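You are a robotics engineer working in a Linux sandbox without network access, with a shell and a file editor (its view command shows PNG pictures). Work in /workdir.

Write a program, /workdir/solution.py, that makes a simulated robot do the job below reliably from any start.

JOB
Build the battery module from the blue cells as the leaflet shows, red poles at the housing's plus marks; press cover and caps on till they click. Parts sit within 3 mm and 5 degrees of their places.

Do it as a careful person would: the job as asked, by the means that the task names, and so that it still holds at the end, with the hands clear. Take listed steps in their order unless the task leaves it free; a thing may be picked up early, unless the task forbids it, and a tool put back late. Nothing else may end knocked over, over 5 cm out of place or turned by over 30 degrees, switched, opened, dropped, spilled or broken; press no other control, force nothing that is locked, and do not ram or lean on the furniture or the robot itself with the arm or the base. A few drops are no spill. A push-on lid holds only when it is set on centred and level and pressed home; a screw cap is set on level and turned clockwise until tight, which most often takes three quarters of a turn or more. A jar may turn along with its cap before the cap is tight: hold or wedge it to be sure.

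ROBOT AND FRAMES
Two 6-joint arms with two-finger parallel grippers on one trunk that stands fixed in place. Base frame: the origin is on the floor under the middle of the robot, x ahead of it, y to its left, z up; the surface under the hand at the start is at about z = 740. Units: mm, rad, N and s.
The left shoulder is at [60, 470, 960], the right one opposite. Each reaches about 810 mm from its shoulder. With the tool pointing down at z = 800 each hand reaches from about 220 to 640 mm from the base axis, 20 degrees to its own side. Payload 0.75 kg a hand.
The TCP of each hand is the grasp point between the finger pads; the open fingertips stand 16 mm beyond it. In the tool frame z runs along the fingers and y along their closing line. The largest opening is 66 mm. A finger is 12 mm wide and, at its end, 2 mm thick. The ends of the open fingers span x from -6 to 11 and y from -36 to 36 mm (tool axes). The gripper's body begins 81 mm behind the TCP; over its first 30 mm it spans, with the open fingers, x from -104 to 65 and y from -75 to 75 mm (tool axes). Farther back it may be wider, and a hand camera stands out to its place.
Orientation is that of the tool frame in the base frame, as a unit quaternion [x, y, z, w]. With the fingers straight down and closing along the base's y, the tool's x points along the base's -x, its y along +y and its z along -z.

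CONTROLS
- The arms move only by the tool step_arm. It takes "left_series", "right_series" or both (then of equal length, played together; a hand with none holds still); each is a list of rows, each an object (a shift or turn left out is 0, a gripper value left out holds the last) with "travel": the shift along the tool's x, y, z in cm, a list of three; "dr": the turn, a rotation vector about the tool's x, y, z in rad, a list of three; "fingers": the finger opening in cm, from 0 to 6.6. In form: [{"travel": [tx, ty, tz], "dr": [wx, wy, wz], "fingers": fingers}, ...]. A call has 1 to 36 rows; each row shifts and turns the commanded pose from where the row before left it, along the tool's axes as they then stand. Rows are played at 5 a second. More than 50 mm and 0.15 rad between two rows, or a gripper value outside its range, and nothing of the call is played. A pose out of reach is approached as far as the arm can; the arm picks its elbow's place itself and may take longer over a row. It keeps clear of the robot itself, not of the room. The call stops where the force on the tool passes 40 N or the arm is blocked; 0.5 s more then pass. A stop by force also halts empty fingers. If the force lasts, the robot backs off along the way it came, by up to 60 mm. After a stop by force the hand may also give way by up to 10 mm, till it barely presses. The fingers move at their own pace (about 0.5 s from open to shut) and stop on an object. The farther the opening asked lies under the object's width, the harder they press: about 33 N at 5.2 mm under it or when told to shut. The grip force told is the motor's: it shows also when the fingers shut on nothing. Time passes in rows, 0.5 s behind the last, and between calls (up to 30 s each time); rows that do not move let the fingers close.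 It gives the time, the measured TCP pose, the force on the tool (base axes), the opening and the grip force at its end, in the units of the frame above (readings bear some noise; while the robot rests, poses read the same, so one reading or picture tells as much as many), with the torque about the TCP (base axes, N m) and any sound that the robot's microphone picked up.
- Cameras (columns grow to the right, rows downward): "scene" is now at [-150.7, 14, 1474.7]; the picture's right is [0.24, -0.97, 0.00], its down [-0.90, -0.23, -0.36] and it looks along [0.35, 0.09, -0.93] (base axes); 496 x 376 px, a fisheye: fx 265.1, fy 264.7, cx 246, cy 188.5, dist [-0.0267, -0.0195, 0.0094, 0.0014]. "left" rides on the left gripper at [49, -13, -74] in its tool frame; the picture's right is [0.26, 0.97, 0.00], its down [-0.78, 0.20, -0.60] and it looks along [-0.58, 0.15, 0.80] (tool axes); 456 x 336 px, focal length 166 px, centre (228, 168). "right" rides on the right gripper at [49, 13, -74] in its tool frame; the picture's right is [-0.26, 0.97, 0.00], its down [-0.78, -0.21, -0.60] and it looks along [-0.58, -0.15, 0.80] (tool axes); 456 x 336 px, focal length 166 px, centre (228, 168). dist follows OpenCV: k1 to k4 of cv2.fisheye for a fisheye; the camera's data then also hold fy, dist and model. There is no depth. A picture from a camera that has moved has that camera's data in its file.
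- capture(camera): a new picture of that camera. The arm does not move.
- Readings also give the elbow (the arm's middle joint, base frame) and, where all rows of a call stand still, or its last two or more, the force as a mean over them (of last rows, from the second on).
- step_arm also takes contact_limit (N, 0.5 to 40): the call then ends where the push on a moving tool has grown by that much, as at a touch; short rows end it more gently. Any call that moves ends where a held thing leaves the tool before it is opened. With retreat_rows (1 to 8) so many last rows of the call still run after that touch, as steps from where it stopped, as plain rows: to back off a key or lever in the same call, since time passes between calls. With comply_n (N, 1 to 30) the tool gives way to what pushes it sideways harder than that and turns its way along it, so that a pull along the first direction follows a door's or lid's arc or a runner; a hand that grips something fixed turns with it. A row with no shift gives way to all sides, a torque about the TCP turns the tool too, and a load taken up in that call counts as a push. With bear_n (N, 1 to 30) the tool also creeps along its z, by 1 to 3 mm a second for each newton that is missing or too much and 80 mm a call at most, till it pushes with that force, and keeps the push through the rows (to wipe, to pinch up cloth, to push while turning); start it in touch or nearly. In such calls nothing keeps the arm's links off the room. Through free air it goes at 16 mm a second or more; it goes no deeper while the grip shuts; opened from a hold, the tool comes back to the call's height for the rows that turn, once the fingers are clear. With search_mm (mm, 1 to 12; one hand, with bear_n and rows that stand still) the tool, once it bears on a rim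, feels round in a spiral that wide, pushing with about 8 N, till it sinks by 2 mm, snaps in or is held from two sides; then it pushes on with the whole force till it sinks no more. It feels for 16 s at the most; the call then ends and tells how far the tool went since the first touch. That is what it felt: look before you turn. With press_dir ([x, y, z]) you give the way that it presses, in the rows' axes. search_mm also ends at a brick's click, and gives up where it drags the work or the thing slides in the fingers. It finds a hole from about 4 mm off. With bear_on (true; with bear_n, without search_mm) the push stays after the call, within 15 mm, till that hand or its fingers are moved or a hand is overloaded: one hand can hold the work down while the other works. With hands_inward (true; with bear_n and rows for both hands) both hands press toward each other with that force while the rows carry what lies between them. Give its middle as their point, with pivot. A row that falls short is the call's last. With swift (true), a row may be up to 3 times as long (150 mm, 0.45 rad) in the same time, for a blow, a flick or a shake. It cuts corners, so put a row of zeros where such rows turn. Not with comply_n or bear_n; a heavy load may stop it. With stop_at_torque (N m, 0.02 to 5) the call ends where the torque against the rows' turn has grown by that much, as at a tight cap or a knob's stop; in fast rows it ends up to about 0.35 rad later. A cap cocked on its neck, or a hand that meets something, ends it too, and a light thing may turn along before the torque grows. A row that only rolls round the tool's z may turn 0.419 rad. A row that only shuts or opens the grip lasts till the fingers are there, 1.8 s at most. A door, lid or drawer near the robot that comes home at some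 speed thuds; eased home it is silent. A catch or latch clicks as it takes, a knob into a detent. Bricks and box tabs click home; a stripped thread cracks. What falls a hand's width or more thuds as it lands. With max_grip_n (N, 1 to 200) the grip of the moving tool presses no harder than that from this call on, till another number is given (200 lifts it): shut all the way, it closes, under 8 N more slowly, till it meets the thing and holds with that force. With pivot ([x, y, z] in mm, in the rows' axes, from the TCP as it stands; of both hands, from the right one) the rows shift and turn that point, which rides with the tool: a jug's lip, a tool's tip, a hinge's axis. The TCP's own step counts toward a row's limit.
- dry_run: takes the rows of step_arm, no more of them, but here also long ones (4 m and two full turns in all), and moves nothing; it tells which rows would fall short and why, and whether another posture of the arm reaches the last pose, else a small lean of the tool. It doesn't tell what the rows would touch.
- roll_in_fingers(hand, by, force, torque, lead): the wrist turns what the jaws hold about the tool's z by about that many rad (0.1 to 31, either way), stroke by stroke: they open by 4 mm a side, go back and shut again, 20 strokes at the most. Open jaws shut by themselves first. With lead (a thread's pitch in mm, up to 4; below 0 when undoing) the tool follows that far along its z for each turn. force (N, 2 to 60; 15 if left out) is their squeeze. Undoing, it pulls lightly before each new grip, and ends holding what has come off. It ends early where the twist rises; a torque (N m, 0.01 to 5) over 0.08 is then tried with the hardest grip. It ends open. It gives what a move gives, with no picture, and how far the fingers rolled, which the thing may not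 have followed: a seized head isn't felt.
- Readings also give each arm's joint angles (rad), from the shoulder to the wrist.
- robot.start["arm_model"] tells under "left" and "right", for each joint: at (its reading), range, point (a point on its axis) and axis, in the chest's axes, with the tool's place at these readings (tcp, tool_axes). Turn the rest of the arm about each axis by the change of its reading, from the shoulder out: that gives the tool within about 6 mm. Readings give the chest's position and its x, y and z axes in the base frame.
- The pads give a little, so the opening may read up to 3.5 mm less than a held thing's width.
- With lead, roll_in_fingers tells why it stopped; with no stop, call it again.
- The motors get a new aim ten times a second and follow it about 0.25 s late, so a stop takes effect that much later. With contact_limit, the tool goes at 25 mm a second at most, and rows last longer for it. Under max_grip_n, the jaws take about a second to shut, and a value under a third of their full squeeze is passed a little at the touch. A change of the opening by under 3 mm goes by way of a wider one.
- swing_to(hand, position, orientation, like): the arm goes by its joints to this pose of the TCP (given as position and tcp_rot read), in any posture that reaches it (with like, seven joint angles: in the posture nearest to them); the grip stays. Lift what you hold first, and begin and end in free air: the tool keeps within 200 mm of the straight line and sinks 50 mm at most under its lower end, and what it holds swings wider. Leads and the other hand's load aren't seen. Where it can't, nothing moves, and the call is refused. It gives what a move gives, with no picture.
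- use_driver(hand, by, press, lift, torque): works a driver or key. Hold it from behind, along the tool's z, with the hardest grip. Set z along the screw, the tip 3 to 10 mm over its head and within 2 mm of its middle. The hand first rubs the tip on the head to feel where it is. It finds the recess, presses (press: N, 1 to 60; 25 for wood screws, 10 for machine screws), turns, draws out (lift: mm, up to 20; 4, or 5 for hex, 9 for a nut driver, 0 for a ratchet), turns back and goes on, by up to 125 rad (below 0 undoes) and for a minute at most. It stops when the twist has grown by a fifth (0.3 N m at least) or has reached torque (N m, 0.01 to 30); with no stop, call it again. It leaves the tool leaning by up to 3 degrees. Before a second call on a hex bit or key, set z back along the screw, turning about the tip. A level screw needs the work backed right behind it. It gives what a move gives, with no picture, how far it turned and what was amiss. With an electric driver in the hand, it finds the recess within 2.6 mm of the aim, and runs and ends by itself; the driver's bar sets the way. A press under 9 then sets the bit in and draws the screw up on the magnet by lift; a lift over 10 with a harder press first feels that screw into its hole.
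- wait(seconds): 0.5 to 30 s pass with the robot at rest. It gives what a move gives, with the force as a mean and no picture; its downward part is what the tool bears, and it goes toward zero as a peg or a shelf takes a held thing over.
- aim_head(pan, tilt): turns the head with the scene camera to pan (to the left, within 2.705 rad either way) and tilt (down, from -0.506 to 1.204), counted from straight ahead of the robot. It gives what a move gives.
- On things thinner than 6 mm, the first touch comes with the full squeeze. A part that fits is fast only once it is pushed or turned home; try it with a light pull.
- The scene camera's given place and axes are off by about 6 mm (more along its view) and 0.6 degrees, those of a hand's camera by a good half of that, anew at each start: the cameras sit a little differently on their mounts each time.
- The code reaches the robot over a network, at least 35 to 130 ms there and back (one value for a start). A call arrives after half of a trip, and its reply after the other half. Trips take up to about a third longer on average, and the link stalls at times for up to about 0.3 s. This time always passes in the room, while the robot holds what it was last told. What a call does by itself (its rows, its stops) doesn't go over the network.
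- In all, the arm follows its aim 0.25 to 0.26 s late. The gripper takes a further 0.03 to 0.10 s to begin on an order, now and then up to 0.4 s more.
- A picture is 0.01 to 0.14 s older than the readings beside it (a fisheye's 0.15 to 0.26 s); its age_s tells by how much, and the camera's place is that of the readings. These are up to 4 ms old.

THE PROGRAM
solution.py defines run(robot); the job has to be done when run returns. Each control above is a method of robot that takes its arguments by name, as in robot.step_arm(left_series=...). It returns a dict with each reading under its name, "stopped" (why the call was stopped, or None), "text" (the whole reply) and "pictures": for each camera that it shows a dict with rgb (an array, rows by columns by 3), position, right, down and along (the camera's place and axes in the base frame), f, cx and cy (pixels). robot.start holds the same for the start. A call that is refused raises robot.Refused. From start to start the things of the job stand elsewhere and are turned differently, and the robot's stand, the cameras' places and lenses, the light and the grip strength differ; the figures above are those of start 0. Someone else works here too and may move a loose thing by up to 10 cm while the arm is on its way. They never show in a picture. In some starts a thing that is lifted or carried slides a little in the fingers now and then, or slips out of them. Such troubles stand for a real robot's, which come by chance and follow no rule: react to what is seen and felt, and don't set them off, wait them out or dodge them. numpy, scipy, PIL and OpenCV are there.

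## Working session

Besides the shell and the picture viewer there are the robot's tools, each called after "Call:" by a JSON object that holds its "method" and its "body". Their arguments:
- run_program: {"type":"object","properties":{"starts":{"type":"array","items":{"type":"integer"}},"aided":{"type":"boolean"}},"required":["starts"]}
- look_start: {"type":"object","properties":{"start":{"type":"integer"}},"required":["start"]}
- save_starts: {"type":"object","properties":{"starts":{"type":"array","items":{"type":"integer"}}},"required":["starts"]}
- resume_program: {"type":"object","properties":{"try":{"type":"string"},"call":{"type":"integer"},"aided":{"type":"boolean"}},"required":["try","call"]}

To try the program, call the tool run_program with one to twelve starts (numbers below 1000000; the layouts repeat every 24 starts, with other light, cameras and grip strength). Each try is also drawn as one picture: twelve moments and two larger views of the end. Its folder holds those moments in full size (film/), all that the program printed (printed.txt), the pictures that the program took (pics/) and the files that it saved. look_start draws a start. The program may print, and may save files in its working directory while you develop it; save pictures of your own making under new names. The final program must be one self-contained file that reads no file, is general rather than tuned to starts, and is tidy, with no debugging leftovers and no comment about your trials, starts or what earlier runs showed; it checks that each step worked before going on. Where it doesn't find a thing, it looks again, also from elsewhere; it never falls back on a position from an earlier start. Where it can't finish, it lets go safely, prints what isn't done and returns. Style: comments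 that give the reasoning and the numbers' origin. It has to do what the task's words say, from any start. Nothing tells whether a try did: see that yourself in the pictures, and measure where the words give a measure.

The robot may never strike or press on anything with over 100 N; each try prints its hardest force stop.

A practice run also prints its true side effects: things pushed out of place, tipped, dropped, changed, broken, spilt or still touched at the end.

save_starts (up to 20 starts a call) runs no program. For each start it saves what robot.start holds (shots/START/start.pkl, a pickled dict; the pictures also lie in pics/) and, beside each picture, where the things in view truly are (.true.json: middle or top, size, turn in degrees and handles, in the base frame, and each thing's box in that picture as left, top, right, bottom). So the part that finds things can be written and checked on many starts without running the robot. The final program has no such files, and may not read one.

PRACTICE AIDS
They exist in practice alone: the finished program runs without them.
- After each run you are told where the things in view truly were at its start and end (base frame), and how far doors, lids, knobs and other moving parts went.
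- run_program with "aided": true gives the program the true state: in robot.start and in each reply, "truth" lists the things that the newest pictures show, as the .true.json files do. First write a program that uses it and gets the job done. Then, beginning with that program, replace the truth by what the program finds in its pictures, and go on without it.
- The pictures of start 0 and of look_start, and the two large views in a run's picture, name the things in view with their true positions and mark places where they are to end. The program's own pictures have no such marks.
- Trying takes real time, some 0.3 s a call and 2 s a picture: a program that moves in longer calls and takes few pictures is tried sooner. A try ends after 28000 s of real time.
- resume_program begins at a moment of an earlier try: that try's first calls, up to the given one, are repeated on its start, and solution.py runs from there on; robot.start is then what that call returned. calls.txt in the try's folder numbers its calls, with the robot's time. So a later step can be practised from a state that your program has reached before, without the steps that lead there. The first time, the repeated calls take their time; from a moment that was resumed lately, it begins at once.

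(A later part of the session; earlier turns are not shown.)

```bash
cd /workdir && cat src/a_geometry.py src/b_shapes.py
```

```text
"""Builds the battery module as its leaflet shows.

Every part is described by a few convex solids. The program finds those solids in the pictures and fits them, together
with the errors of the arms and cameras, in one Kalman filter. A planner picks a grasp that works both where a part lies
and where it belongs, with stops on the mat where no single grasp does. Units: mm, rad, N; poses are 4 x 4 matrices.
"""
from copy import deepcopy
from dataclasses import dataclass, field, replace

import cv2
import numpy as np
from scipy.spatial import ConvexHull
from scipy.spatial.transform import Rotation

TABLE = 740.0
SIDES = ("left", "right")
X, Y, Z = np.eye(3)
DEG = np.pi / 180


class Setback(Exception):
    """A step did not work out; the part is looked for again and the step is repeated."""


# ---------------------------------------------------------------------------------------------------------------- poses

def frame(rot=np.eye(3), pos=(0, 0, 0)):
    rot, pos = np.asarray(rot), np.asarray(pos, float)
    pose = np.zeros(np.broadcast_shapes(rot.shape[:-2], pos.shape[:-1]) + (4, 4))
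    pose[..., :3, :3], pose[..., :3, 3], pose[..., 3, 3] = rot, pos, 1
    return pose


def shift(pos):
    return frame(pos=pos)


def turn(axis, angle):
    vectors = np.multiply.outer(angle, axis)
    return frame(Rotation.from_rotvec(vectors.reshape(-1, 3)).as_matrix().reshape(vectors.shape + (3,)))


def inv(pose):
    rot = pose[..., :3, :3].swapaxes(-1, -2)
    return frame(rot, -(rot @ pose[..., :3, 3:])[..., 0])


def apply(pose, points):
    return points @ pose[..., :3, :3].swapaxes(-1, -2) + pose[..., None, :3, 3]


def twist(step):
    """The pose for six numbers: a shift and a rotation vector."""
    step = np.array(step, float)
    return frame(Rotation.from_rotvec(step[..., 3:]).as_matrix(), step[..., :3])


def untwist(pose):
    return np.concatenate([pose[..., :3, 3], Rotation.from_matrix(pose[..., :3, :3]).as_rotvec()], -1)


def adjoint(pose):
    """Carries a small twist from the pose's own axes into those that the pose is given in."""
    rot = pose[:3, :3]
    return np.block([[rot, np.cross(pose[:3, 3], rot.T).T], [np.zeros((3, 3)), rot]])


def spread(mm, degrees):
    """Six standard deviations from one or three for the shift and one or three for the turn."""
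    return np.r_[np.ones(3) * mm, np.ones(3) * degrees * DEG]


def unit(vectors):
    return vectors / (np.linalg.norm(vectors, axis=-1, keepdims=True) + 1e-12)


def grid(*axes):
    return np.stack(np.meshgrid(*axes, indexing="ij"), -1).reshape(-1, len(axes)).astype(float)


def ramp(value, none, full):
    return np.clip((value - none) / (full - none), 0, 1)


def both(value):
    return -value, value


# ------------------------------------------------------------------------------------------------------- arm kinematics
# Lengths and joint ranges are those of robot.start["arm_model"]. The left arm's three roll joints count the other way
# round; the program flips them when it reads them, so that one set of formulas serves both arms.

SHOULDER = {"left": np.array([60.0, 470, 960]), "right": np.array([60.0, -470, 960])}
UPPER_ARM = np.array([59.5, 0, 300])
FOREARM = 300.0
HAND = 199.75
LINKS = (np.zeros(3), np.zeros(3), UPPER_ARM, FOREARM * Z, np.zeros(3), np.zeros(3))
AXES = (Z, Y, Y, Z, Y, Z)
DOWN = turn(Y, np.pi)


def read_joints(reply, side):
    sense = -1 if side == "left" else 1
    return np.delete(reply[side + "_joint angles"], 2) * np.array([sense, 1, 1, sense, 1, sense])


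def chain(joints):
    """The frames of the six joints and of the tool, seen from the shoulder."""
    frames = [np.eye(4)]
    for link, axis, angle in zip(LINKS, AXES, np.moveaxis(joints, -1, 0)):
        frames.append(frames[-1] @ shift(link) @ turn(axis, angle))
    return frames[1:] + [frames[-1] @ shift(HAND * Z)]


def jacobian(joints):
    """The tool's twist, in its own axes, for a turn of each joint."""
    *frames, tool = chain(joints)
    return np.array([adjoint(inv(tool) @ joint)[:, 3:] @ axis for joint, axis in zip(frames, AXES)]).T


def solve_joints(tool):
    """Joint angles for tool poses seen from the shoulder: elbow up, wrist bent downward.

    A pose out of reach gives a straight elbow, which strain() rules out.
    """
    wrist = tool[..., :3, 3] - HAND * tool[..., :3, 2]
    upper, kink = np.linalg.norm(UPPER_ARM), np.arctan2(UPPER_ARM[0], UPPER_ARM[2])
    bend = np.arccos(np.clip(((wrist ** 2).sum(-1) - upper ** 2 - FOREARM ** 2) / (2 * upper * FOREARM), -1, 1))
    swing = np.arctan2(wrist[..., 1], wrist[..., 0])
    lean = (np.arctan2(np.hypot(wrist[..., 0], wrist[..., 1]), wrist[..., 2])
            - np.arctan2(FOREARM * np.sin(bend), upper + FOREARM * np.cos(bend)))
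    rest = turn(Y, -lean - bend) @ turn(Z, -swing) @ tool
    return np.stack([swing, lean - kink, bend + kink, np.arctan2(rest[..., 1, 2], rest[..., 0, 2]),
                     np.arccos(np.clip(rest[..., 2, 2], -1, 1)), np.arctan2(rest[..., 2, 1], -rest[..., 2, 0])], -1)


def strain(joints):
    """0 for an easy posture, 1 at the border of the usable ones.

    The borders are the joints' ranges, and a nearly straight elbow or wrist, where the arm follows its rows badly.
    """
    low = np.array([-2.0, -1.7, 0.5, -2.95, 0.25, -2.95])
    high = np.array([2.0, 1.21, 2.9, 2.95, 2.13, 2.95])
    margin = np.array([0.2, 0.1, 0.45, 0.3, 0.35, 0.2])
    return np.maximum(1 - np.minimum(joints - low, high - joints) / margin, 0).max(-1)


# --------------------------------------------------------------------------------------------------------------- shapes

UNKNOWN, MAT, BLUE, RED, BLACK, GREY, WHITE, COPPER, YELLOW, PRINT, FINGER, HOLE = range(12)
OUTLOOKS = unit(np.array([way for way in grid(*[np.arange(-5, 6, 2)] * 3) if abs(way).max() == 5]))


def disc(x, y, radius, heights, corners=12):
    """A prism that stands in for a cylinder; its corners lie as far outside the circle as its sides lie inside."""
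    angles = np.arange(corners) * 2 * np.pi / corners
    radius = radius * 2 / (1 + np.cos(np.pi / corners))
    return np.array([(x + radius * np.cos(a), y + radius * np.sin(a), z) for z in heights for a in angles])


class Shape:
    """Convex solids, each given by its corners and its paint. Solids painted HOLE are cut out of the first one."""

    def __init__(self, solids):
        self.solids = [corners for corners, _ in solids]
        self.paints = np.array([paint for _, paint in solids])
        edges, planes, triangles = [], [], []
        for corners, paint in solids:
            hull = ConvexHull(corners)
            normals = hull.equations[:, :3]
            for face, (triangle, neighbours) in enumerate(zip(hull.simplices, hull.neighbors)):
                triangles.append((corners[triangle], normals[face], paint))
                edges += [corners[np.delete(triangle, k)] for k, other in enumerate(neighbours)
                          if other > face and normals[face] @ normals[other] < 0.9995]
            planes.append(hull.equations[np.unique(hull.equations.round(4), axis=0, return_index=True)[1]])
        self.edges = np.array(edges)
        self.planes = np.array([np.resize(p, (max(map(len, planes)), 4)) for p in planes], np.float32)
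        self.centres = np.array([(c.min(0) + c.max(0)) / 2 for c in self.solids])
        self.radii = np.array([np.linalg.norm(c - m, axis=1).max() for c, m in zip(self.solids, self.centres)])
        self.corners = np.vstack(self.solids)
        self.middle = (self.corners.min(0) + self.corners.max(0)) / 2
        self.radius = np.linalg.norm(self.corners - self.middle, axis=1).max()
        self.strew_spots(*map(np.array, zip(*triangles)))

    def strew_spots(self, triangles, normals, paints, count=500):
        """Spots spread evenly over the surface, and from which of the OUTLOOKS the shape itself leaves each in view."""
        sides = triangles[:, 1:] - triangles[:, :1]
        areas = np.linalg.norm(np.cross(sides[:, 0], sides[:, 1]), axis=1) / 2
        index = np.arange(count)
        face = np.searchsorted(np.cumsum(areas), (index + 0.5) / count * areas.sum())
        weights = np.outer(index, (0.7549, 0.5698)) % 1        # a low-discrepancy sequence leaves no clumps
        weights = np.where(weights.sum(1, keepdims=True) > 1, 1 - weights, weights)
        spots = triangles[face, 0] + np.einsum("nk,nkc->nc", weights, sides[face])
        in_view = np.array([abs(self.cast(eye, unit(spots - eye))[0] - np.linalg.norm(spots - eye, axis=1)) < 0.05
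                            for eye in self.middle + 6 * self.radius * OUTLOOKS])
        outer = in_view.any(0) & (paints[face] != HOLE)
        self.spots, self.normals, self.spot_paints = spots[outer], normals[face[outer]], paints[face[outer]]
        self.in_view, self.spot_area = in_view[:, outer], areas.sum() / count

    def cast(self, eye, rays):
        """Distance, paint and normal where each unit ray from the eye meets the shape."""
        depth, paint, normal = np.full(len(rays), np.inf), np.zeros(len(rays), int), np.zeros((len(rays), 3))
        towards = self.centres - eye
        along = rays @ towards.T
        ray, solid = np.nonzero((along ** 2 > (towards ** 2).sum(1) - self.radii ** 2) & (along > -self.radii))
        planes, each = self.planes[solid], np.arange(len(ray))
        slope = (planes[..., :3] @ rays[ray, :, None].astype(np.float32))[..., 0]
        slope[np.abs(slope) < 1e-9] = 1e-9
        meet = -(self.planes @ np.append(eye, 1).astype(np.float32))[solid] / slope
        way_in, way_out = np.where(slope < 0, meet, -np.inf).argmax(1), np.where(slope > 0, meet, np.inf).argmin(1)
        enter, leave, facing = meet[each, way_in], meet[each, way_out], planes[each, way_in, :3]
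        hit = (enter < leave) & (enter > 0)
        bore = hit & (self.paints[solid] == HOLE)
        if bore.any():
            through = np.full(len(rays), -1)
            through[ray[bore]] = each[bore]
            hole = through[ray]
            cut = (solid == 0) & (hole >= 0) & (enter >= enter[hole]) & (enter < leave[hole])
            enter[cut], facing[cut] = leave[hole[cut]], -planes[hole[cut], way_out[hole[cut]], :3]
            hit &= (enter < leave) & ~bore
        order = each[hit][np.argsort(-enter[hit])]      # the nearest solid is written last
        depth[ray[order]], paint[ray[order]], normal[ray[order]] = enter[order], self.paints[solid[order]], facing[order]
        return depth, paint, normal


def cast(scene, rays):
    """Like Shape.cast, for a list of (shape, pose seen from the camera)."""
    depth, paint, normal = np.full(len(rays), np.inf), np.zeros(len(rays), int), np.zeros((len(rays), 3))
    for shape, pose in scene:
        middle = pose[:3, :3] @ shape.middle + pose[:3, 3]
        clear = middle @ middle - shape.radius ** 2
        near = np.flatnonzero(rays @ middle > (np.sqrt(clear) if clear > 0 else -np.inf))
        if len(near):
            distance, colour, facing = shape.cast(inv(pose)[:3, 3], rays[near] @ pose[:3, :3])
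            front = distance < depth[near]
            near = near[front]
            depth[near], paint[near], normal[near] = distance[front], colour[front], facing[front] @ pose[:3, :3].T
    return depth, paint, normal


# All sizes below were measured on close-up pictures. A part's origin is the middle of its underside; built in, its x
# runs along the row of cells from the plus end to the minus end, and its -y faces the marks on the housing's front.

PITCH = 30.0
SLOTS = (np.arange(6) - 2.5) * PITCH
POLE = 16.0             # the two rows of studs lie this far from the middle line
END_STUD = 105.0
PEG = 75.0              # the cover clicks onto two pegs of the carrier
FLOOR = 4.0             # of the housing
CELL_HEIGHT = 90.0


def cell_solids():
    solids = [(grid(both(12.45), both(28), (0, 89.7)), BLUE),
              (grid(both(8.4), (-28.1, -27), (67.5, 85.6)), RED),
              (grid((12, 12.55), both(22.2), (34, 64.7)), GREY)]
    for sign, pad, collar in ((-1, RED, GREY), (1, BLACK, COPPER)):
        solids += [(grid(both(12.1), (sign * 4.2, sign * 27.9), (89.5, 90.2)), pad),
                   (disc(0, sign * POLE, 5.6, (90, 94.7)), collar), (disc(0, sign * POLE, 2.4, (94, 101), 8), GREY)]
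    return solids


def housing_solids():
    solids = [(grid(both(90), both(32), (0, FLOOR)), BLACK), (grid(both(140), both(54.5), (-6, 0)), GREY)]
    for sign in both(1):
        solids += [(grid(both(118.5), (sign * 30, sign * 32.2), (0, 49)), BLACK),
                   (grid((sign * 90, sign * 118.5), both(29.9), (0, 94)), GREY),
                   (grid((sign * 118, sign * 132), both(24.6), (0, 16.5)), YELLOW)]
        solids += [(grid((sign * 94, sign * 118), (y * 33, y * 46.3), (0, 17)), YELLOW) for y in both(1)]
    solids += [(grid((x - 0.55, x + 0.55), both(31), (0, 48.8)), BLACK) for x in SLOTS[1:] - PITCH / 2]
    solids += [(disc(x, 30, 12.3, (-32.3, -31))[:, [0, 2, 1]], GREY if slot % 2 else RED)
               for slot, x in enumerate(SLOTS)]
    return solids


def carrier_solids():
    solids = [(grid(both(118.8), both(29.2), (0, 3.8)), WHITE)]
    solids += [(disc(x, y, 6.7, (-0.01, 3.81)), HOLE) for x in SLOTS for y in both(POLE)]
    for sign, mark in ((-1, RED), (1, BLACK)):
        solids += [(disc(sign * END_STUD, 14, 10.6, (3.5, 3.9)), mark),
                   (disc(sign * END_STUD, -POLE, 6.8, (3.5, 4.6)), GREY),
                   (disc(sign * END_STUD, -POLE, 2.4, (4, 18), 8), GREY),
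                   (disc(sign * PEG, 0, 2.2, (3.5, 9), 8), WHITE)]
    return solids


def strap_solids(paint):
    return [(grid(both(22.4), both(6.4), (0, 2)), paint), (grid(both(4.3), both(6.4), (1.9, 10.2)), paint),
            *[(disc(x, 0, 3.3, (-0.01, 2.01)), HOLE) for x in both(PITCH / 2)]]


def cover_solids():
    solids = [(grid(both(83.1), both(29.1), (13.5, 16)), COPPER)]
    for sign in both(1):
        warning = [(sign * x, sign * y, z) for x, y in ((22.7, -18), (57.3, -18), (40, 13.2)) for z in (15, 16.1)]
        solids += [(grid(both(83.1), (sign * 26.6, sign * 29.1), (0, 13.6)), COPPER), (np.array(warning), YELLOW)]
    return solids


def cap_solids(paint):
    return [(disc(0, 0, 7.75, (0, 19.6), 16), paint)]


def tray_solids():
    solids = [(grid(both(114.4), both(114.4), (0, 6)), GREY)]
    for x, y, sign in grid((-85, 0, 85), both(70), both(1)):
        solids += [(grid((x + sign * 14, x + sign * 17), (y - 33, y + 33), (5, 25.7)), GREY),
                   (grid((x - 17, x + 17), (y + sign * 30, y + sign * 33), (5, 25.7)), GREY)]
    return solids


def rack_solids():
    return [(grid(both(90), (36.5, 40.4), (0, 3.5)), GREY),
            *[(grid((x - 4.8, x + 4.8), both(40), (0, 11.5)), GREY) for x in both(90)]]


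def leaflet_solids():
    return [(np.array([(x, y, z) for x in both(210) for y, z in ((-94, 0), (54, 266), (96, 0))], float), PRINT)]


def bin_solids():
    profile = ((65, -98, 0), (75, -117, 45), (75, -117, 68), (75, -65, 125), (75, 117, 125), (68, 113, 0))
    return [(np.array([(sign * x, y, z) for x, y, z in profile for sign in both(1)], float), PRINT)]


def finger_solids(sign):
    """One finger as its camera sees it, in the tool's axes with the jaws shut; the second solid is a generous mask."""
    blade = [(8.5, 0.1, 16.3), (8.5, 0.6, 16.3), (-1.5, 0.1, 16.3), (-1.5, 0.6, 16.3), (-27.5, 7.2, -56),
             (20, 7.2, -56), (17.7, 22.5, -31), (-19, 22.5, -31), (20, 22.5, -56), (-27, 22.5, -56)]
    root = [(x, y, z) for x in (-27, 22) for y, z in ((10, -28), (30, -31), (50, -44), (70, -62), (5, -66))]
    return [(np.array(corners, float) * (1, sign, 1), FINGER) for corners in (blade, root)]


FINGERS = [Shape(finger_solids(sign)) for sign in both(1)]


@dataclass(eq=False)
class Kind:
    name: str
    shape: Shape
    paint: int                                      # what it mostly looks like
    rests: list = field(default_factory=lambda: [np.eye(4)])       # the ways it can lie, the usual ones first
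    usual: int = 1                                  # how many of these are usual
    count: int = 1
    mass: float = 0.0                               # kg, where the arm notices it
    lookalikes: list = ()                           # changes of pose that only small details give away
    holes: np.ndarray = None                        # where studs pass through it
    studs: np.ndarray = None

    def resting(self, rest, place, yaw):
        """Poses of the part lying that way with its middle over the given places."""
        low = apply(rest, self.shape.corners)[:, 2].min()
        middle = rest[:3, :3] @ self.shape.middle
        return shift(place) @ turn(Z, yaw) @ shift((-middle[0], -middle[1], -low)) @ rest


def tipped(axis, *degrees):
    return [turn(axis, angle * DEG) for angle in degrees]


HOUSING = Kind("housing", Shape(housing_solids()), BLACK)
TRAY = Kind("tray", Shape(tray_solids()), GREY)
RACK = Kind("rack", Shape(rack_solids()), GREY)
LEAFLET = Kind("leaflet", Shape(leaflet_solids()), PRINT)
BIN = Kind("bin", Shape(bin_solids()), PRINT)
CLIPBOARD = Kind("clipboard", Shape([(grid(both(114), both(160), (0, 5)), PRINT)]), PRINT)
CELL = Kind("cell", Shape(cell_solids()), BLUE, tipped(Y, 0, 90, -90, 45, -45) + tipped(X, 90, -90), 5, 6, 0.48,
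            [shift(CELL_HEIGHT / 2 * Z) @ flip @ shift(-CELL_HEIGHT / 2 * Z)
             for flip in tipped(X, 0, 180) + tipped(Y, 180) + tipped(Z, 180)], studs=grid([0], both(POLE), [96]))
CARRIER = Kind("carrier", Shape(carrier_solids()), WHITE,
               lookalikes=[shift(x * X) @ flip for x in (0, -PITCH, PITCH) for flip in tipped(Z, 0, 180)],
               holes=grid(SLOTS, both(POLE), [2]), studs=np.r_[grid(both(END_STUD), [-POLE], [10]), grid(both(PEG), [0], [8])])
COVER = Kind("cover", Shape(cover_solids()), COPPER, tipped(X, 0, 180), holes=grid(both(PEG), [0], [10]))
STRAP_HOLES = grid(both(PITCH / 2), [0], [1])
STRAP_RESTS = tipped(X, 0, 90) + tipped(Y, 156)     # on its back a strap rests on the hump and one end
COPPER_STRAP = Kind("copper strap", Shape(strap_solids(COPPER)), COPPER, STRAP_RESTS, 1, 5, holes=STRAP_HOLES)
SILVER_STRAP = Kind("silver strap", Shape(strap_solids(GREY)), GREY, STRAP_RESTS, 1, 2, holes=STRAP_HOLES)
RED_CAP = Kind("red cap", Shape(cap_solids(RED)), RED, tipped(X, 0, 90), holes=np.array([10 * Z]))
BLACK_CAP = Kind("black cap", Shape(cap_solids(BLACK)), BLACK, tipped(X, 0, 90), holes=np.array([10 * Z]))
FIXTURES = (HOUSING, TRAY, RACK, LEAFLET, BIN, CLIPBOARD)
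PARTS = (CELL, CARRIER, COVER, COPPER_STRAP, RED_CAP, SILVER_STRAP, BLACK_CAP)
SMALL = (COPPER_STRAP, SILVER_STRAP, RED_CAP, BLACK_CAP)
```

```bash
cd /workdir && cat src/c_pictures.py
```

```text
# ------------------------------------------------------------------------------------------------------------- pictures

class Palette:
    """Tells for one camera how well each pixel fits each paint, from 0 to 255.

    Colours are log(r/g) and log(b/g), which shading leaves alone. The mat serves as the reference for the camera's
    colour cast and exposure. The hues and limits were read off pictures of the parts.
    """
    MAT_COLOUR = np.array([-0.32, -0.12], np.float32)

    def __init__(self):
        self.mat, self.level = self.MAT_COLOUR, np.log(130)

    def follow_mat(self, colours, levels):
        """Moves the reference to the nearest cluster of colours; it stays where the picture shows little mat."""
        last = self.mat
        for width in (0.1, 0.1, 0.08, 0.06, 0.05, 0.04, 0.04):
            weights = np.exp(-0.5 * ((colours - self.mat) ** 2).sum(1) / width ** 2)
            self.mat = (weights @ colours + 50 * last) / (weights.sum() + 50)
        if (weights > 0.2).sum() > 200:
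            self.level = np.median(levels[weights > 0.2])

    def fits(self, rgb):
        logs = np.log(cv2.GaussianBlur(rgb.astype(np.float32), (0, 0), 0.6) + 10)
        colour, level = logs[..., ::2] - logs[..., 1:2], logs.mean(2)
        greenish = ((level > 4) & (colour[..., 0] < self.mat[0] + 0.17))[::3, ::3]
        self.follow_mat(colour[::3, ::3][greenish], level[::3, ::3][greenish])
        colour, level = colour - self.mat + self.MAT_COLOUR, level - self.level
        vivid, hue = np.hypot(colour[..., 0], colour[..., 1]), np.degrees(np.arctan2(colour[..., 1], colour[..., 0]))

        def near(middle, width):
            return ramp(np.abs((hue - middle + 180) % 360 - 180), width + 8, width - 8)

        fits = np.zeros((HOLE,) + level.shape, np.float32)
        fits[MAT] = near(-160, 28) * ramp(vivid, 0.155, 0.26) * ramp(level, -0.95, -0.6)
        fits[BLUE] = near(128, 36) * ramp(vivid, 0.18, 0.38)
        fits[RED] = near(5, 25) * ramp(vivid, 0.1, 0.3)
        fits[COPPER] = near(-45, 28) * ramp(vivid, 0.05, 0.2)
        fits[YELLOW] = near(-82, 22) * ramp(vivid, 0.15, 0.4)
        plain = np.maximum(ramp(vivid, 0.32, 0.18), near(-160, 50)) * (1 - fits[MAT])
        fits[BLACK] = fits[FINGER] = plain * (0.3 + 0.7 * ramp(level, 0, -0.4))          # glare lightens black
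        fits[GREY] = np.maximum(plain * ramp(level, -0.9, -0.45), 0.3 * fits[MAT])       # metal mirrors the mat
        fits[WHITE] = plain * ramp(level, -0.15, 0.2)
        fits[COPPER] = np.maximum(fits[COPPER], 0.6 * plain * ramp(level, 0.35, 0.55))   # glints are white
        fits[PRINT], fits[UNKNOWN] = 1 - fits[MAT], 0.8
        return (fits * 255).astype(np.uint8)


class Picture:
    def __init__(self, camera, data, palette, reply):
        self.camera, self.rgb = camera, data["rgb"]
        self.size = np.array(self.rgb.shape[1::-1])
        self.focal = np.array([data["f"], data.get("fy", data["f"])], np.float32)
        self.centre = np.array([data["cx"], data["cy"]], np.float32) - 0.5
        self.bend = np.r_[data["dist"][::-1], 1].astype(np.float32) if data.get("model") == "fisheye" else None
        axes = np.array([data["right"], data["down"], data["along"]]).T
        self.pose = self.told = frame(Rotation.from_matrix(axes).as_matrix(), data["position"])
        self.fits = palette.fits(self.rgb)
        self.glare = cv2.erode(self.rgb.min(2), np.ones((5, 5))) > 240      # no edge shows where all is white
        if camera in SIDES:
            self.joints, self.gap = read_joints(reply, camera), reply[camera + "_finger_gap"]

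    def project(self, points):
        """Pixels for points in the camera's axes."""
        if self.bend is None:
            return points[..., :2] / np.maximum(points[..., 2:], 1) * self.focal + self.centre
        aside = np.hypot(points[..., :1], points[..., 1:2]) + 1e-6
        angle = np.arctan2(aside, points[..., 2:])
        return points[..., :2] / aside * angle * np.polyval(self.bend, angle ** 2) * self.focal + self.centre

    def rays(self, pixels):
        flat = (pixels - self.centre) / self.focal
        if self.bend is None:
            return unit(np.c_[flat, np.ones(len(flat))])
        angle = radius = np.linalg.norm(flat, axis=1, keepdims=True) + 1e-9
        for _ in range(6):
            angle = radius / np.polyval(self.bend, angle ** 2)
        return np.c_[flat / radius * np.sin(angle), np.cos(angle)]

    def inside(self, pixels, border=0):
        return ((pixels >= border) & (pixels <= self.size - 1 - border)).all(-1)

    def fit(self, paints, pixels):
        column, row = np.moveaxis(np.clip(pixels + 0.5, 0, self.size - 1).astype(int), -1, 0)
        return self.fits[paints, row, column] / 255

    def outline(self, scene, index):
        """Points on the visible edges of one shape of the scene, about 3 px apart, with the paints on both sides."""
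        shape, pose = scene[index]
        ends = apply(pose, shape.edges.reshape(-1, 3)).reshape(-1, 2, 3)
        ends = ends[(ends[..., 2] > 10).all(1)]
        lengths = np.linalg.norm(np.diff(self.project(ends), axis=1)[:, 0], axis=1)
        total = np.round(np.cumsum(np.minimum(lengths / 3, 60))).astype(int)
        counts = np.diff(total, prepend=0)
        edge = np.repeat(np.arange(len(ends)), counts)
        share = (np.arange(len(edge)) - (total - counts)[edge] + 0.5) / counts[edge]
        run = ends[edge, 1] - ends[edge, 0]
        points = ends[edge, 0] + share[:, None] * run
        seen = self.inside(self.project(points), 4)
        seen[seen] = cast(scene, unit(points[seen]))[0] > np.linalg.norm(points[seen], axis=1) - 0.3
        points, run = points[seen], run[seen]
        pixels = self.project(points)
        across = unit(self.project(points + 1e-3 * run) - pixels)[:, ::-1] * (-1, 1)
        # An edge can be measured only where no other one runs within 1.8 px of it.
        probes = pixels + np.multiply.outer((-1.8, -0.3, 0.3, 1.8), across)
        _, paint, normal = cast(scene, self.rays(probes.reshape(-1, 2)))
        paint, normal = paint.reshape(4, -1), normal.reshape(4, -1, 3)
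        flat = (normal[1:] * normal[:-1]).sum(2)
        crease = (flat[0] > 0.9) & (flat[1] < 0.7) & (flat[2] > 0.9)
        keep = (paint[0] == paint[1]) & (paint[2] == paint[3]) & ((paint[1] != paint[2]) | crease)
        keep &= ~self.glare[tuple(np.round(pixels[:, ::-1]).astype(int).T)]
        if shape not in FINGERS:
            keep &= (paint != FINGER).all(0)
        return apply(inv(pose), points[keep]), across[keep], paint[1:3, keep]

    def find_edges(self, pixels, across, paints, reach):
        """How far across each expected edge the picture's own edge lies, and how much that can be trusted."""
        steps = np.arange(-reach - 2, reach + 2.1, 0.5)
        line = pixels[:, None] + steps[:, None] * across[:, None]
        beside = (across[:, None, ::-1] * (1, -1))
        colours = sum(cv2.remap(self.rgb, (line + k * beside).astype(np.float32), None, cv2.INTER_LINEAR,
                                borderMode=cv2.BORDER_REPLICATE).astype(np.float32) for k in (-1, 0, 1))
        colours = 16 * np.sqrt(colours / 3 + 6)         # the root evens out the grain between dark and bright
        slope = np.linalg.norm(colours[:, 3:] - colours[:, :-3], axis=2)
        before, here, after = slope[:, :-2], slope[:, 1:-1], slope[:, 2:]
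        places = steps[1:-4] + 0.75
        sides = [0.15 + self.fit(paint[:, None], pixels[:, None] + (places + out)[:, None] * across[:, None])
                 for paint, out in zip(paints, both(2))]
        match = np.minimum(sides[0] * sides[1], 1) * ((here >= after) & (here > before))
        best = np.arange(len(pixels)), (np.sqrt(here) * match * np.exp(-0.5 * (places / reach) ** 2)).argmax(1)
        peak = 0.25 * (before - after)[best] / np.minimum((before - 2 * here + after)[best], -1e-6)
        return places[best[1]] + np.clip(peak, -0.5, 0.5), ramp(here[best], 6, 31) * match[best]

    def edge_equations(self, pose, outline, reach):
        """Normal equations for the twist that brings an outline onto the picture's edges, and the share that matches."""
        points, across, paints = outline
        seen = apply(pose, points)
        pixels = self.project(seen)
        offset, trust = self.find_edges(pixels, across, paints, reach)
        pull = np.stack([((self.project(seen + 0.1 * axis) - pixels) * across).sum(1) / 0.1
                         for axis in pose[:3, :3].T], 1)
        rows = np.c_[pull, np.cross(points, pull)]
        weights = trust / (1 + (3 * offset / reach) ** 2)
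        return rows.T @ (rows * weights[:, None]), rows.T @ (weights * offset), np.mean((trust > 0.2) * (abs(offset) < 1))


class Backdrop:
    """A picture with the known things drawn into it, against which guesses at one more thing are scored.

    A guess gains where it covers pixels of its own paint that nothing known accounts for, and loses where it covers
    pixels of another paint. Pixels hidden behind a known thing count for nothing.
    """

    def __init__(self, picture, scene, around=None):
        self.picture, self.view = picture, inv(picture.pose)
        low, high = np.zeros(2, int), picture.size
        if around is not None:
            middle, radius = around
            pixels = picture.project(apply(self.view, middle + radius * grid(both(1), both(1), both(1))))
            low = np.clip(pixels.min(0), 0, picture.size - 4).astype(int)
            high = np.clip(pixels.max(0), low + 4, picture.size).astype(int)
        self.stride = 1 if np.prod(high - low) < 15000 else 2
        self.low, self.size = low, (high - low) // self.stride * self.stride
        self.rays = picture.rays(grid(*[np.arange(a, a + n, self.stride) + (self.stride - 1) / 2
                                        for a, n in zip(self.low[::-1], self.size[::-1])])[:, ::-1])
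        self.fits = picture.fits[:, low[1]:low[1] + self.size[1], low[0]:low[0] + self.size[0]].reshape(HOLE, -1)
        self.coarse_depth, self.coarse_paint = np.full(len(self.rays), np.inf), np.zeros(len(self.rays), np.uint8)
        self.draw(scene)

    def draw(self, scene):
        def image(values):
            return values.reshape(self.size[::-1] // self.stride).repeat(self.stride, 0).repeat(self.stride, 1)

        def widened(mask):      # known things may be drawn 2 px off
            return cv2.dilate(image(mask).astype(np.uint8), np.ones((5, 5))).ravel()

        depth, paint, _ = cast(scene, self.rays)
        front = depth < self.coarse_depth
        self.coarse_depth[front], self.coarse_paint[front] = depth[front], paint[front]
        self.depth = np.where(widened(self.coarse_paint == FINGER), 0, image(self.coarse_depth).ravel())
        self.known = np.max([self.fits[p] * widened(self.coarse_paint == p) for p in np.unique(self.coarse_paint)], 0)

    def gain(self, points, paints):
        """For points in the camera's axes: what their paints gain there (-1 to 1), and pixels per mm2, 0 if hidden."""
        distance = np.sqrt(np.einsum("...k,...k", points, points))
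        pixels = self.picture.project(points) + (0.5 - self.low).astype(np.float32)
        column, row = pixels[..., 0], pixels[..., 1]
        inside = (column >= 0) & (column < self.size[0]) & (row >= 0) & (row < self.size[1]) & (points[..., 2] > 15)
        index = np.where(inside, np.floor(row) * np.float32(self.size[0]) + column, 0).astype(int)
        index = np.minimum(index, len(self.known) - 1)
        fit = self.fits[paints, index].astype(np.float32)
        gain = (fit - np.maximum(self.known[index], 255 - fit)) / 255
        depth = np.maximum(points[..., 2], 15) if self.picture.bend is None else distance
        return gain, (inside & (distance < self.depth[index] + 4)) * self.picture.focal[0] ** 2 * distance / depth ** 3

    def exact_score(self, kind, pose):
        """Like score for one pose, but pixel by pixel, so that small details count as well.

        A third number tells how much of the area is forfeit because the part's paint goes on all round it.
        """
        depth, paint, _ = cast([(kind.shape, self.view @ pose)], self.rays)
        hit = np.isfinite(depth)
        gain, density = self.gain(self.rays[hit] * depth[hit, None], paint[hit])
        away = cv2.distanceTransform((~hit).reshape(self.size[::-1] // self.stride).astype(np.uint8), cv2.DIST_L2, 3)
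        ring = np.abs(away.ravel() - 4.5 / self.stride) < 2 / self.stride
        spill = self.gain(self.rays[ring] * 20, kind.paint)[0].clip(0).sum() / (ring.sum() + 1)
        seen = (density > 0) * self.stride ** 2
        if kind is CELL:        # cells stand in front of each other, and half of a cell is as grey as the tray
            return np.array([2 * gain @ seen, seen.sum(), 0])
        return np.array([gain @ seen, seen.sum(), spill * seen.sum()])

    def score(self, shape, poses):
        """The gain and the visible area, both in pixels, for each pose of the shape."""
        poses = (self.view @ poses).astype(np.float32)
        points = apply(poses, shape.spots.astype(np.float32))
        eyes = inv(poses)[:, :3, 3]
        facing = (eyes @ shape.normals.T - (shape.spots * shape.normals).sum(1)).astype(np.float32)
        guess, spot = np.nonzero((facing > 0) & shape.in_view[((eyes - shape.middle) @ OUTLOOKS.T).argmax(1)])
        points = points[guess, spot]
        gain, density = self.gain(points, shape.spot_paints[spot])
        area = density * facing[guess, spot] / np.sqrt(np.einsum("nk,nk->n", points, points)) * shape.spot_area
        return np.array([np.bincount(guess, gain * area, len(poses)), np.bincount(guess, area, len(poses))])


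def climb(shape, backdrops, poses, steps, rng, rounds=10):
    """Random hill climbing from several poses at once, with shrinking steps and ever fewer survivors.

    Steps are taken in the base's axes about the shape's middle. Returns the best pose, its gain and its area.
    """
    def score(guesses):
        return sum(backdrop.score(shape, guesses.reshape(-1, 4, 4)) for backdrop in backdrops)

    brood = 24
    for survivors, scale in zip(np.geomspace(12, 1.5, rounds).astype(int), np.geomspace(1, 0.12, rounds)):
        poses = poses[np.argsort(-score(poses)[0])[:survivors]]
        middles = shift(apply(poses, shape.middle[None])[:, 0])
        tries = rng.normal(size=(len(poses), brood, 6)) * steps * scale
        tries[:, 0] = 0
        guesses = middles[:, None] @ twist(tries.reshape(-1, 6)).reshape(-1, brood, 4, 4) @ (inv(middles) @ poses)[:, None]
        best = np.argsort(-score(guesses)[0].reshape(-1, brood), axis=1)[:, :4, None]
        poses = middles @ twist(np.array([0.45, 0.25, 0.18, 0.12]) @ np.take_along_axis(tries, best, 1)) @ inv(middles) @ poses
    gains, areas = score(poses)
    return poses[gains.argmax()], gains.max(), areas[gains.argmax()]
```

```bash
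cd /workdir && sed -n 1,270p src/d_world.py
```

```text
# ---------------------------------------------------------------------------------------------------- what is known where

MOUNTS = {side: shift((48.6, -sign * 12.85, -73.8)) @ turn(Z, sign * 165.165 * DEG) @ turn(Y, 36.63 * DEG)
          @ turn(Z, -np.pi / 2) for side, sign in zip(SIDES, (1, -1))}      # the hand cameras as the task gives them

# An arm's 24 errors: the zero of each joint, the place of its base, a lasting twist of the tool, and a drifting one for
# whatever changes with posture and load. Their sizes were measured by comparing readings with pictures.
DRIFT = spread(0.7, 0.15)
ARM_DOUBT = np.r_[np.array([1.2, 0.6, 0.6, 3, 3, 4]) * DEG, spread((5, 5, 2.5), 0.35), spread((1, 1, 2), 0.35), DRIFT]
CAMERA_DOUBT = {"left": ARM_DOUBT, "right": ARM_DOUBT, "scene": spread((5, 5, 9), 0.6)}
CAMERA_SLOTS = {"left": np.arange(24), "right": np.arange(24, 48), "scene": np.arange(48, 54)}
MOST_THINGS = 24

# How the work station is furnished, seen from the housing (x, y, degrees). The pictures refine these places.
NEIGHBOURS = ((TRAY, -305, -20, 0), (RACK, 300, 95, 0), (BIN, 440, 360, 2), (CLIPBOARD, -520, 360, 86))


@dataclass(eq=False)
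class Thing:
    kind: Kind
    pose: np.ndarray            # in the base frame; while held, in the tool's
    slots: np.ndarray           # its rows in the filter
    hand: str = None
    built_in: bool = False

    @property
    def middle(self):
        return apply(self.pose, self.kind.shape.middle[None])[0]


class Relief:
    """The height of everything on the table, on a 1 mm grid."""
    CORNER, SIZE = np.array([100, -800]), np.array([900, 1600])
    RADII = np.array([0, 2, 4, 8, 16, 32], np.uint8)

    def __init__(self, things):
        self.heights = np.zeros(self.SIZE, np.uint8)
        # The robot keeps its hands off its own beam (x < 190, 105 mm high) and shoulders, as dry_run shows.
        self.heights[:90] = 105
        self.heights[:50, 230:430] = self.heights[:50, 1170:1370] = 255
        for thing in things:
            shape = thing.kind.shape
            for corners, planes in zip(shape.solids, shape.planes):
                self.add_solid(apply(thing.pose, corners), planes @ inv(thing.pose))
        self.widened = None

    def add_solid(self, corners, planes):
        low = np.clip(np.floor(corners[:, :2].min(0)).astype(int) - self.CORNER, 0, self.SIZE - 1)
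        high = np.clip(np.ceil(corners[:, :2].max(0)).astype(int) - self.CORNER + 1, low + 1, self.SIZE)
        patch = self.heights[low[0]:high[0], low[1]:high[1]]
        mask = np.zeros_like(patch)
        outline = cv2.convexHull(np.round(corners[:, :2] - self.CORNER - low)[:, ::-1].astype(np.int32))
        cv2.fillConvexPoly(mask, outline, 1)
        x, y = np.ogrid[low[0]:high[0], low[1]:high[1]]
        top = np.full(patch.shape, corners[:, 2].max())
        for a, b, c, d in planes[planes[:, 2] > 0.25]:
            top = np.minimum(top, -(a * (x + self.CORNER[0]) + b * (y + self.CORNER[1]) + d) / c)
        np.maximum(patch, np.clip(top - TABLE + 0.5, 0, 255).astype(np.uint8) * mask, out=patch)

    def cells(self, points):
        index = np.clip(points[..., :2] + (0.5 - self.CORNER), 0, self.SIZE - 1).astype(int)
        return index[..., 0], index[..., 1]

    def height(self, points):
        return TABLE + self.heights[self.cells(points)]

    def around(self, points):
        """The greatest height within each of RADII."""
        if self.widened is None:
            self.widened = np.stack([cv2.dilate(self.heights, cv2.getStructuringElement(
                cv2.MORPH_ELLIPSE if radius < 10 else cv2.MORPH_RECT, (2 * radius + 1,) * 2))
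                for radius in self.RADII.tolist()], -1)
        return self.widened[self.cells(points)]

    def clearance(self, points):
        """About how far each point is from anything, up to 32 mm; below 0 inside."""
        above = (points[..., 2:] - TABLE).astype(np.float32) - self.around(points)
        return np.minimum(above, self.RADII).max(-1)


class World:
    """The things on the table and the errors of arms and cameras, with their joint covariance."""

    def __init__(self):
        self.things, self.mat = [], None
        self.mounts = dict(MOUNTS)
        self.errors = {camera: np.zeros(len(slots)) for camera, slots in CAMERA_SLOTS.items()}
        self.seen_at = {side: np.zeros(6) for side in SIDES}
        self.covariance = np.zeros((54 + 6 * MOST_THINGS,) * 2)
        self.rng = np.random.default_rng(0)
        self.doubt_cameras()

    # ---- bookkeeping

    def reset(self, slots, doubt):
        self.covariance[slots], self.covariance[:, slots] = 0, 0
        self.covariance[slots, slots] = doubt ** 2

    def doubt_cameras(self, share=1):
        for camera, slots in CAMERA_SLOTS.items():
            self.reset(slots, CAMERA_DOUBT[camera] * (share if camera in SIDES else 1))

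    def doubt(self, thing, doubt, afresh=True):
        """Sets or widens the uncertainty of a thing; doubt is about its middle, in the axes its pose is given in."""
        if afresh:
            self.reset(thing.slots, np.zeros(6))
        carry = adjoint(inv(thing.pose) @ shift(thing.middle)) * doubt
        self.covariance[np.ix_(thing.slots, thing.slots)] += carry @ carry.T

    def doubt_loose(self, thing):
        """The uncertainty of a thing just found. One that lies flat on the mat has its height and tilt from the mat."""
        flat = (thing.kind in FIXTURES or thing.kind not in (CELL, CARRIER) and thing.pose[2, 2] > 0.99999
                and abs(thing.pose[2, 3] - TABLE) < 0.1)
        self.doubt(thing, spread((6, 6, 0.2), (0.1, 0.1, 6)) if flat else spread(4, 5))

    def add(self, kind, pose):
        taken = {thing.slots[0] for thing in self.things}
        first = next(slot for slot in range(54, len(self.covariance), 6) if slot not in taken)
        thing = Thing(kind, pose, np.arange(first, first + 6))
        self.things.append(thing)
        self.doubt_loose(thing)
        return thing

    def tie(self, thing, base, pose, doubt):
        """An update of the filter from knowing that a thing rests on another one at about this pose."""
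        rows = np.zeros((6, len(self.covariance)))
        rows[:, thing.slots], rows[:, base.slots] = np.eye(6), -adjoint(inv(thing.pose) @ base.pose)
        gain = self.covariance @ rows.T @ np.linalg.inv(rows @ self.covariance @ rows.T + np.diag(doubt ** 2))
        self.covariance -= gain @ rows @ self.covariance
        self.correct(gain @ untwist(inv(thing.pose) @ pose))

    def correct(self, change):
        for camera, slots in CAMERA_SLOTS.items():
            self.errors[camera] = self.errors[camera] + change[slots]
        for thing in self.things:
            thing.pose = thing.pose @ twist(change[thing.slots])

    def saved(self):
        return deepcopy(([thing.pose for thing in self.things], self.errors, self.seen_at, self.covariance))

    def restore(self, saved):
        poses, self.errors, self.seen_at, self.covariance = deepcopy(saved)
        for thing, pose in zip(self.things, poses):
            thing.pose = pose

    @property
    def housing(self):
        return self.things[0]

    def all_of(self, kind):
        return [thing for thing in self.things if thing.kind is kind]

    def relief(self, *without):
        return Relief([thing for thing in self.things if not thing.hand and thing not in without])

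    # ---- the arms as they truly are

    def ends(self, side):
        errors = self.errors[side]
        return shift(SHOULDER[side]) @ twist(errors[6:12]), twist(errors[12:18] + errors[18:])

    def tool(self, side, joints):
        base, tip = self.ends(side)
        return base @ chain(joints + self.errors[side][:6])[-1] @ tip

    def joints(self, side, tool):
        """What the joints have to read for the tool truly to be at these poses."""
        base, tip = self.ends(side)
        joints = solve_joints(inv(base) @ tool @ inv(tip)) - self.errors[side][:6]
        return (joints + np.pi) % (2 * np.pi) - np.pi

    def place_camera(self, picture):
        """Updates the picture's pose. Returns how its errors move the camera, as twists in the camera's axes."""
        side = picture.camera
        if side == "scene":
            picture.pose = picture.told @ twist(self.errors[side])
            return np.eye(6)
        tool = self.tool(side, picture.joints)
        picture.pose = tool @ self.mounts[side]
        return adjoint(inv(self.mounts[side])) @ np.c_[
            jacobian(picture.joints + self.errors[side][:6]), adjoint(inv(tool) @ self.ends(side)[0]), np.eye(6), np.eye(6)]

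    # ---- fitting to pictures

    def seen_from(self, picture, thing):
        return inv(self.mounts[thing.hand] if thing.hand else picture.pose) @ thing.pose

    def scene(self, picture, things=None):
        """The things, the mat and the camera's own fingers, posed as the camera sees them."""
        scene = [(thing.kind.shape, self.seen_from(picture, thing))
                 for thing in (self.things if things is None else things)]
        scene.append((self.mat, inv(picture.pose)))
        return scene + (self.fingers(picture) if picture.camera in SIDES else [])

    def fingers(self, picture):
        return [(shape, inv(self.mounts[picture.camera]) @ shift(sign * picture.gap / 2 * Y))
                for shape, sign in zip(FINGERS, both(1))]

    def backdrop(self, picture, without=None, around=None):
        return Backdrop(picture, self.scene(picture, [thing for thing in self.things if thing is not without]), around)

    def fit_mount(self, pictures):
        """Finds where a hand camera sits from the outline of its fingers: a grid search, then an edge fit."""
        mount = self.mounts[pictures[0].camera] = self.mounts[pictures[0].camera].copy()

        def blades(views):
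            for picture in views:
                scene = self.fingers(picture)
                for index, (_, pose) in enumerate(scene):
                    points, across, paints = picture.outline(scene, index)
                    tip = (paints[0] != paints[1]) & (points[:, 2] > -15)
                    yield picture, pose, (points[tip], across[tip], paints[:, tip])

        # The fingers have creases that look like their outline, but the mat never shows inside of them.
        past = cv2.GaussianBlur(np.max([picture.fits[MAT] for picture in pictures], 0), (0, 0), 1.2).astype(np.float32)
        offsets, contrast = grid(np.arange(-10, 11), np.arange(-10, 11), np.arange(-14, 15, 2)), 0
        for picture, pose, (points, across, paints) in blades(pictures[:1]):
            outward = 2 * across * np.where(paints[0] == FINGER, 1, -1)[:, None]
            pixels = picture.project(apply(pose, points) - (offsets @ mount[:3, :3])[:, None])
            outer, inner = (cv2.remap(past, (pixels + step).astype(np.float32), None, cv2.INTER_LINEAR)
                            for step in (outward, -outward))
            contrast = contrast + (outer - inner).sum(1)
        mount[:3, 3] += offsets[contrast.argmax()]
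        for reach in (3, 2, 2):
            equations = [picture.edge_equations(pose, outline, reach) for picture, pose, outline in blades(pictures)]
            mount[:3, 3] -= np.linalg.solve(sum(e[0] for e in equations)[:3, :3], sum(e[1] for e in equations)[:3])

    def aim_roughly(self, picture, covariance):
        """The twist of the camera, drawn from its covariance, under which the known things' paints fit best."""
        rays = picture.rays(grid(np.arange(1, picture.size[0], 3), np.arange(1, picture.size[1], 3)))
        depth, paint, _ = cast(self.scene(picture), rays)
        paints = paint.reshape(-1, len(range(1, picture.size[1], 3))).astype(np.uint8)
        fingers = cv2.resize((paints.T == FINGER).astype(np.float32), tuple(picture.size))
        border = cv2.morphologyEx(np.where(np.isin(paints, (UNKNOWN, FINGER)), MAT, paints), cv2.MORPH_GRADIENT,
                                  np.ones((5, 5))).ravel() > 0
        chosen = self.rng.permutation(np.flatnonzero(border & ~np.isin(paint, (UNKNOWN, FINGER))))[:900]
        if len(chosen) < 100:
            return np.zeros(6)
        points, paint = rays[chosen] * depth[chosen, None], paint[chosen]
        best, root = np.zeros((1, 6)), np.linalg.cholesky(covariance)
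        for count, scale, blur in ((2500, 1.4, 4), (600, 0.4, 3), (600, 0.25, 2), (400, 0.12, 1), (400, 0.06, 1)):
            soft = np.array([cv2.GaussianBlur(fit * (1 - fingers) + 140 * fingers, (0, 0), blur) for fit in picture.fits])
            steps = np.r_[best, np.resize(best, (count, 6)) + scale * self.rng.normal(size=(count, 6)) @ root.T]
            pixels = picture.project(apply(inv(twist(steps)).astype(np.float32), points.astype(np.float32)))
            column, row = np.moveaxis(np.clip(pixels + 0.5, 0, picture.size - 1).astype(int), -1, 0)
            score = np.where(picture.inside(pixels), soft[paint, row, column], 140).mean(1)
            best = steps[np.argsort(0.1 * (np.linalg.solve(root, steps.T) ** 2).sum(0) - score)[:12]]
        return best[0]

    def drift(self, picture):
        """The drifting error fades into a new one as the joints move, over about 1 rad."""
        side = picture.camera
        kept = 0.98 * np.exp(-np.linalg.norm(picture.joints - self.seen_at[side]))
        slots, self.seen_at[side] = CAMERA_SLOTS[side][18:], picture.joints
        self.errors[side][18:] *= kept
        self.covariance[slots] *= kept
        self.covariance[:, slots] *= kept
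        self.covariance[slots, slots] += (1 - kept ** 2) * DRIFT ** 2

    def observe(self, picture, without=()):
        """One update of the filter: the edges of all known things are drawn onto those of the picture.

        Returns for each thing in view the share of its edges that the picture bears out.
        """
        camera, own = picture.camera, CAMERA_SLOTS[picture.camera]
        if camera in SIDES:
            self.drift(picture)
        things = [thing for thing in self.things if thing not in without]
```

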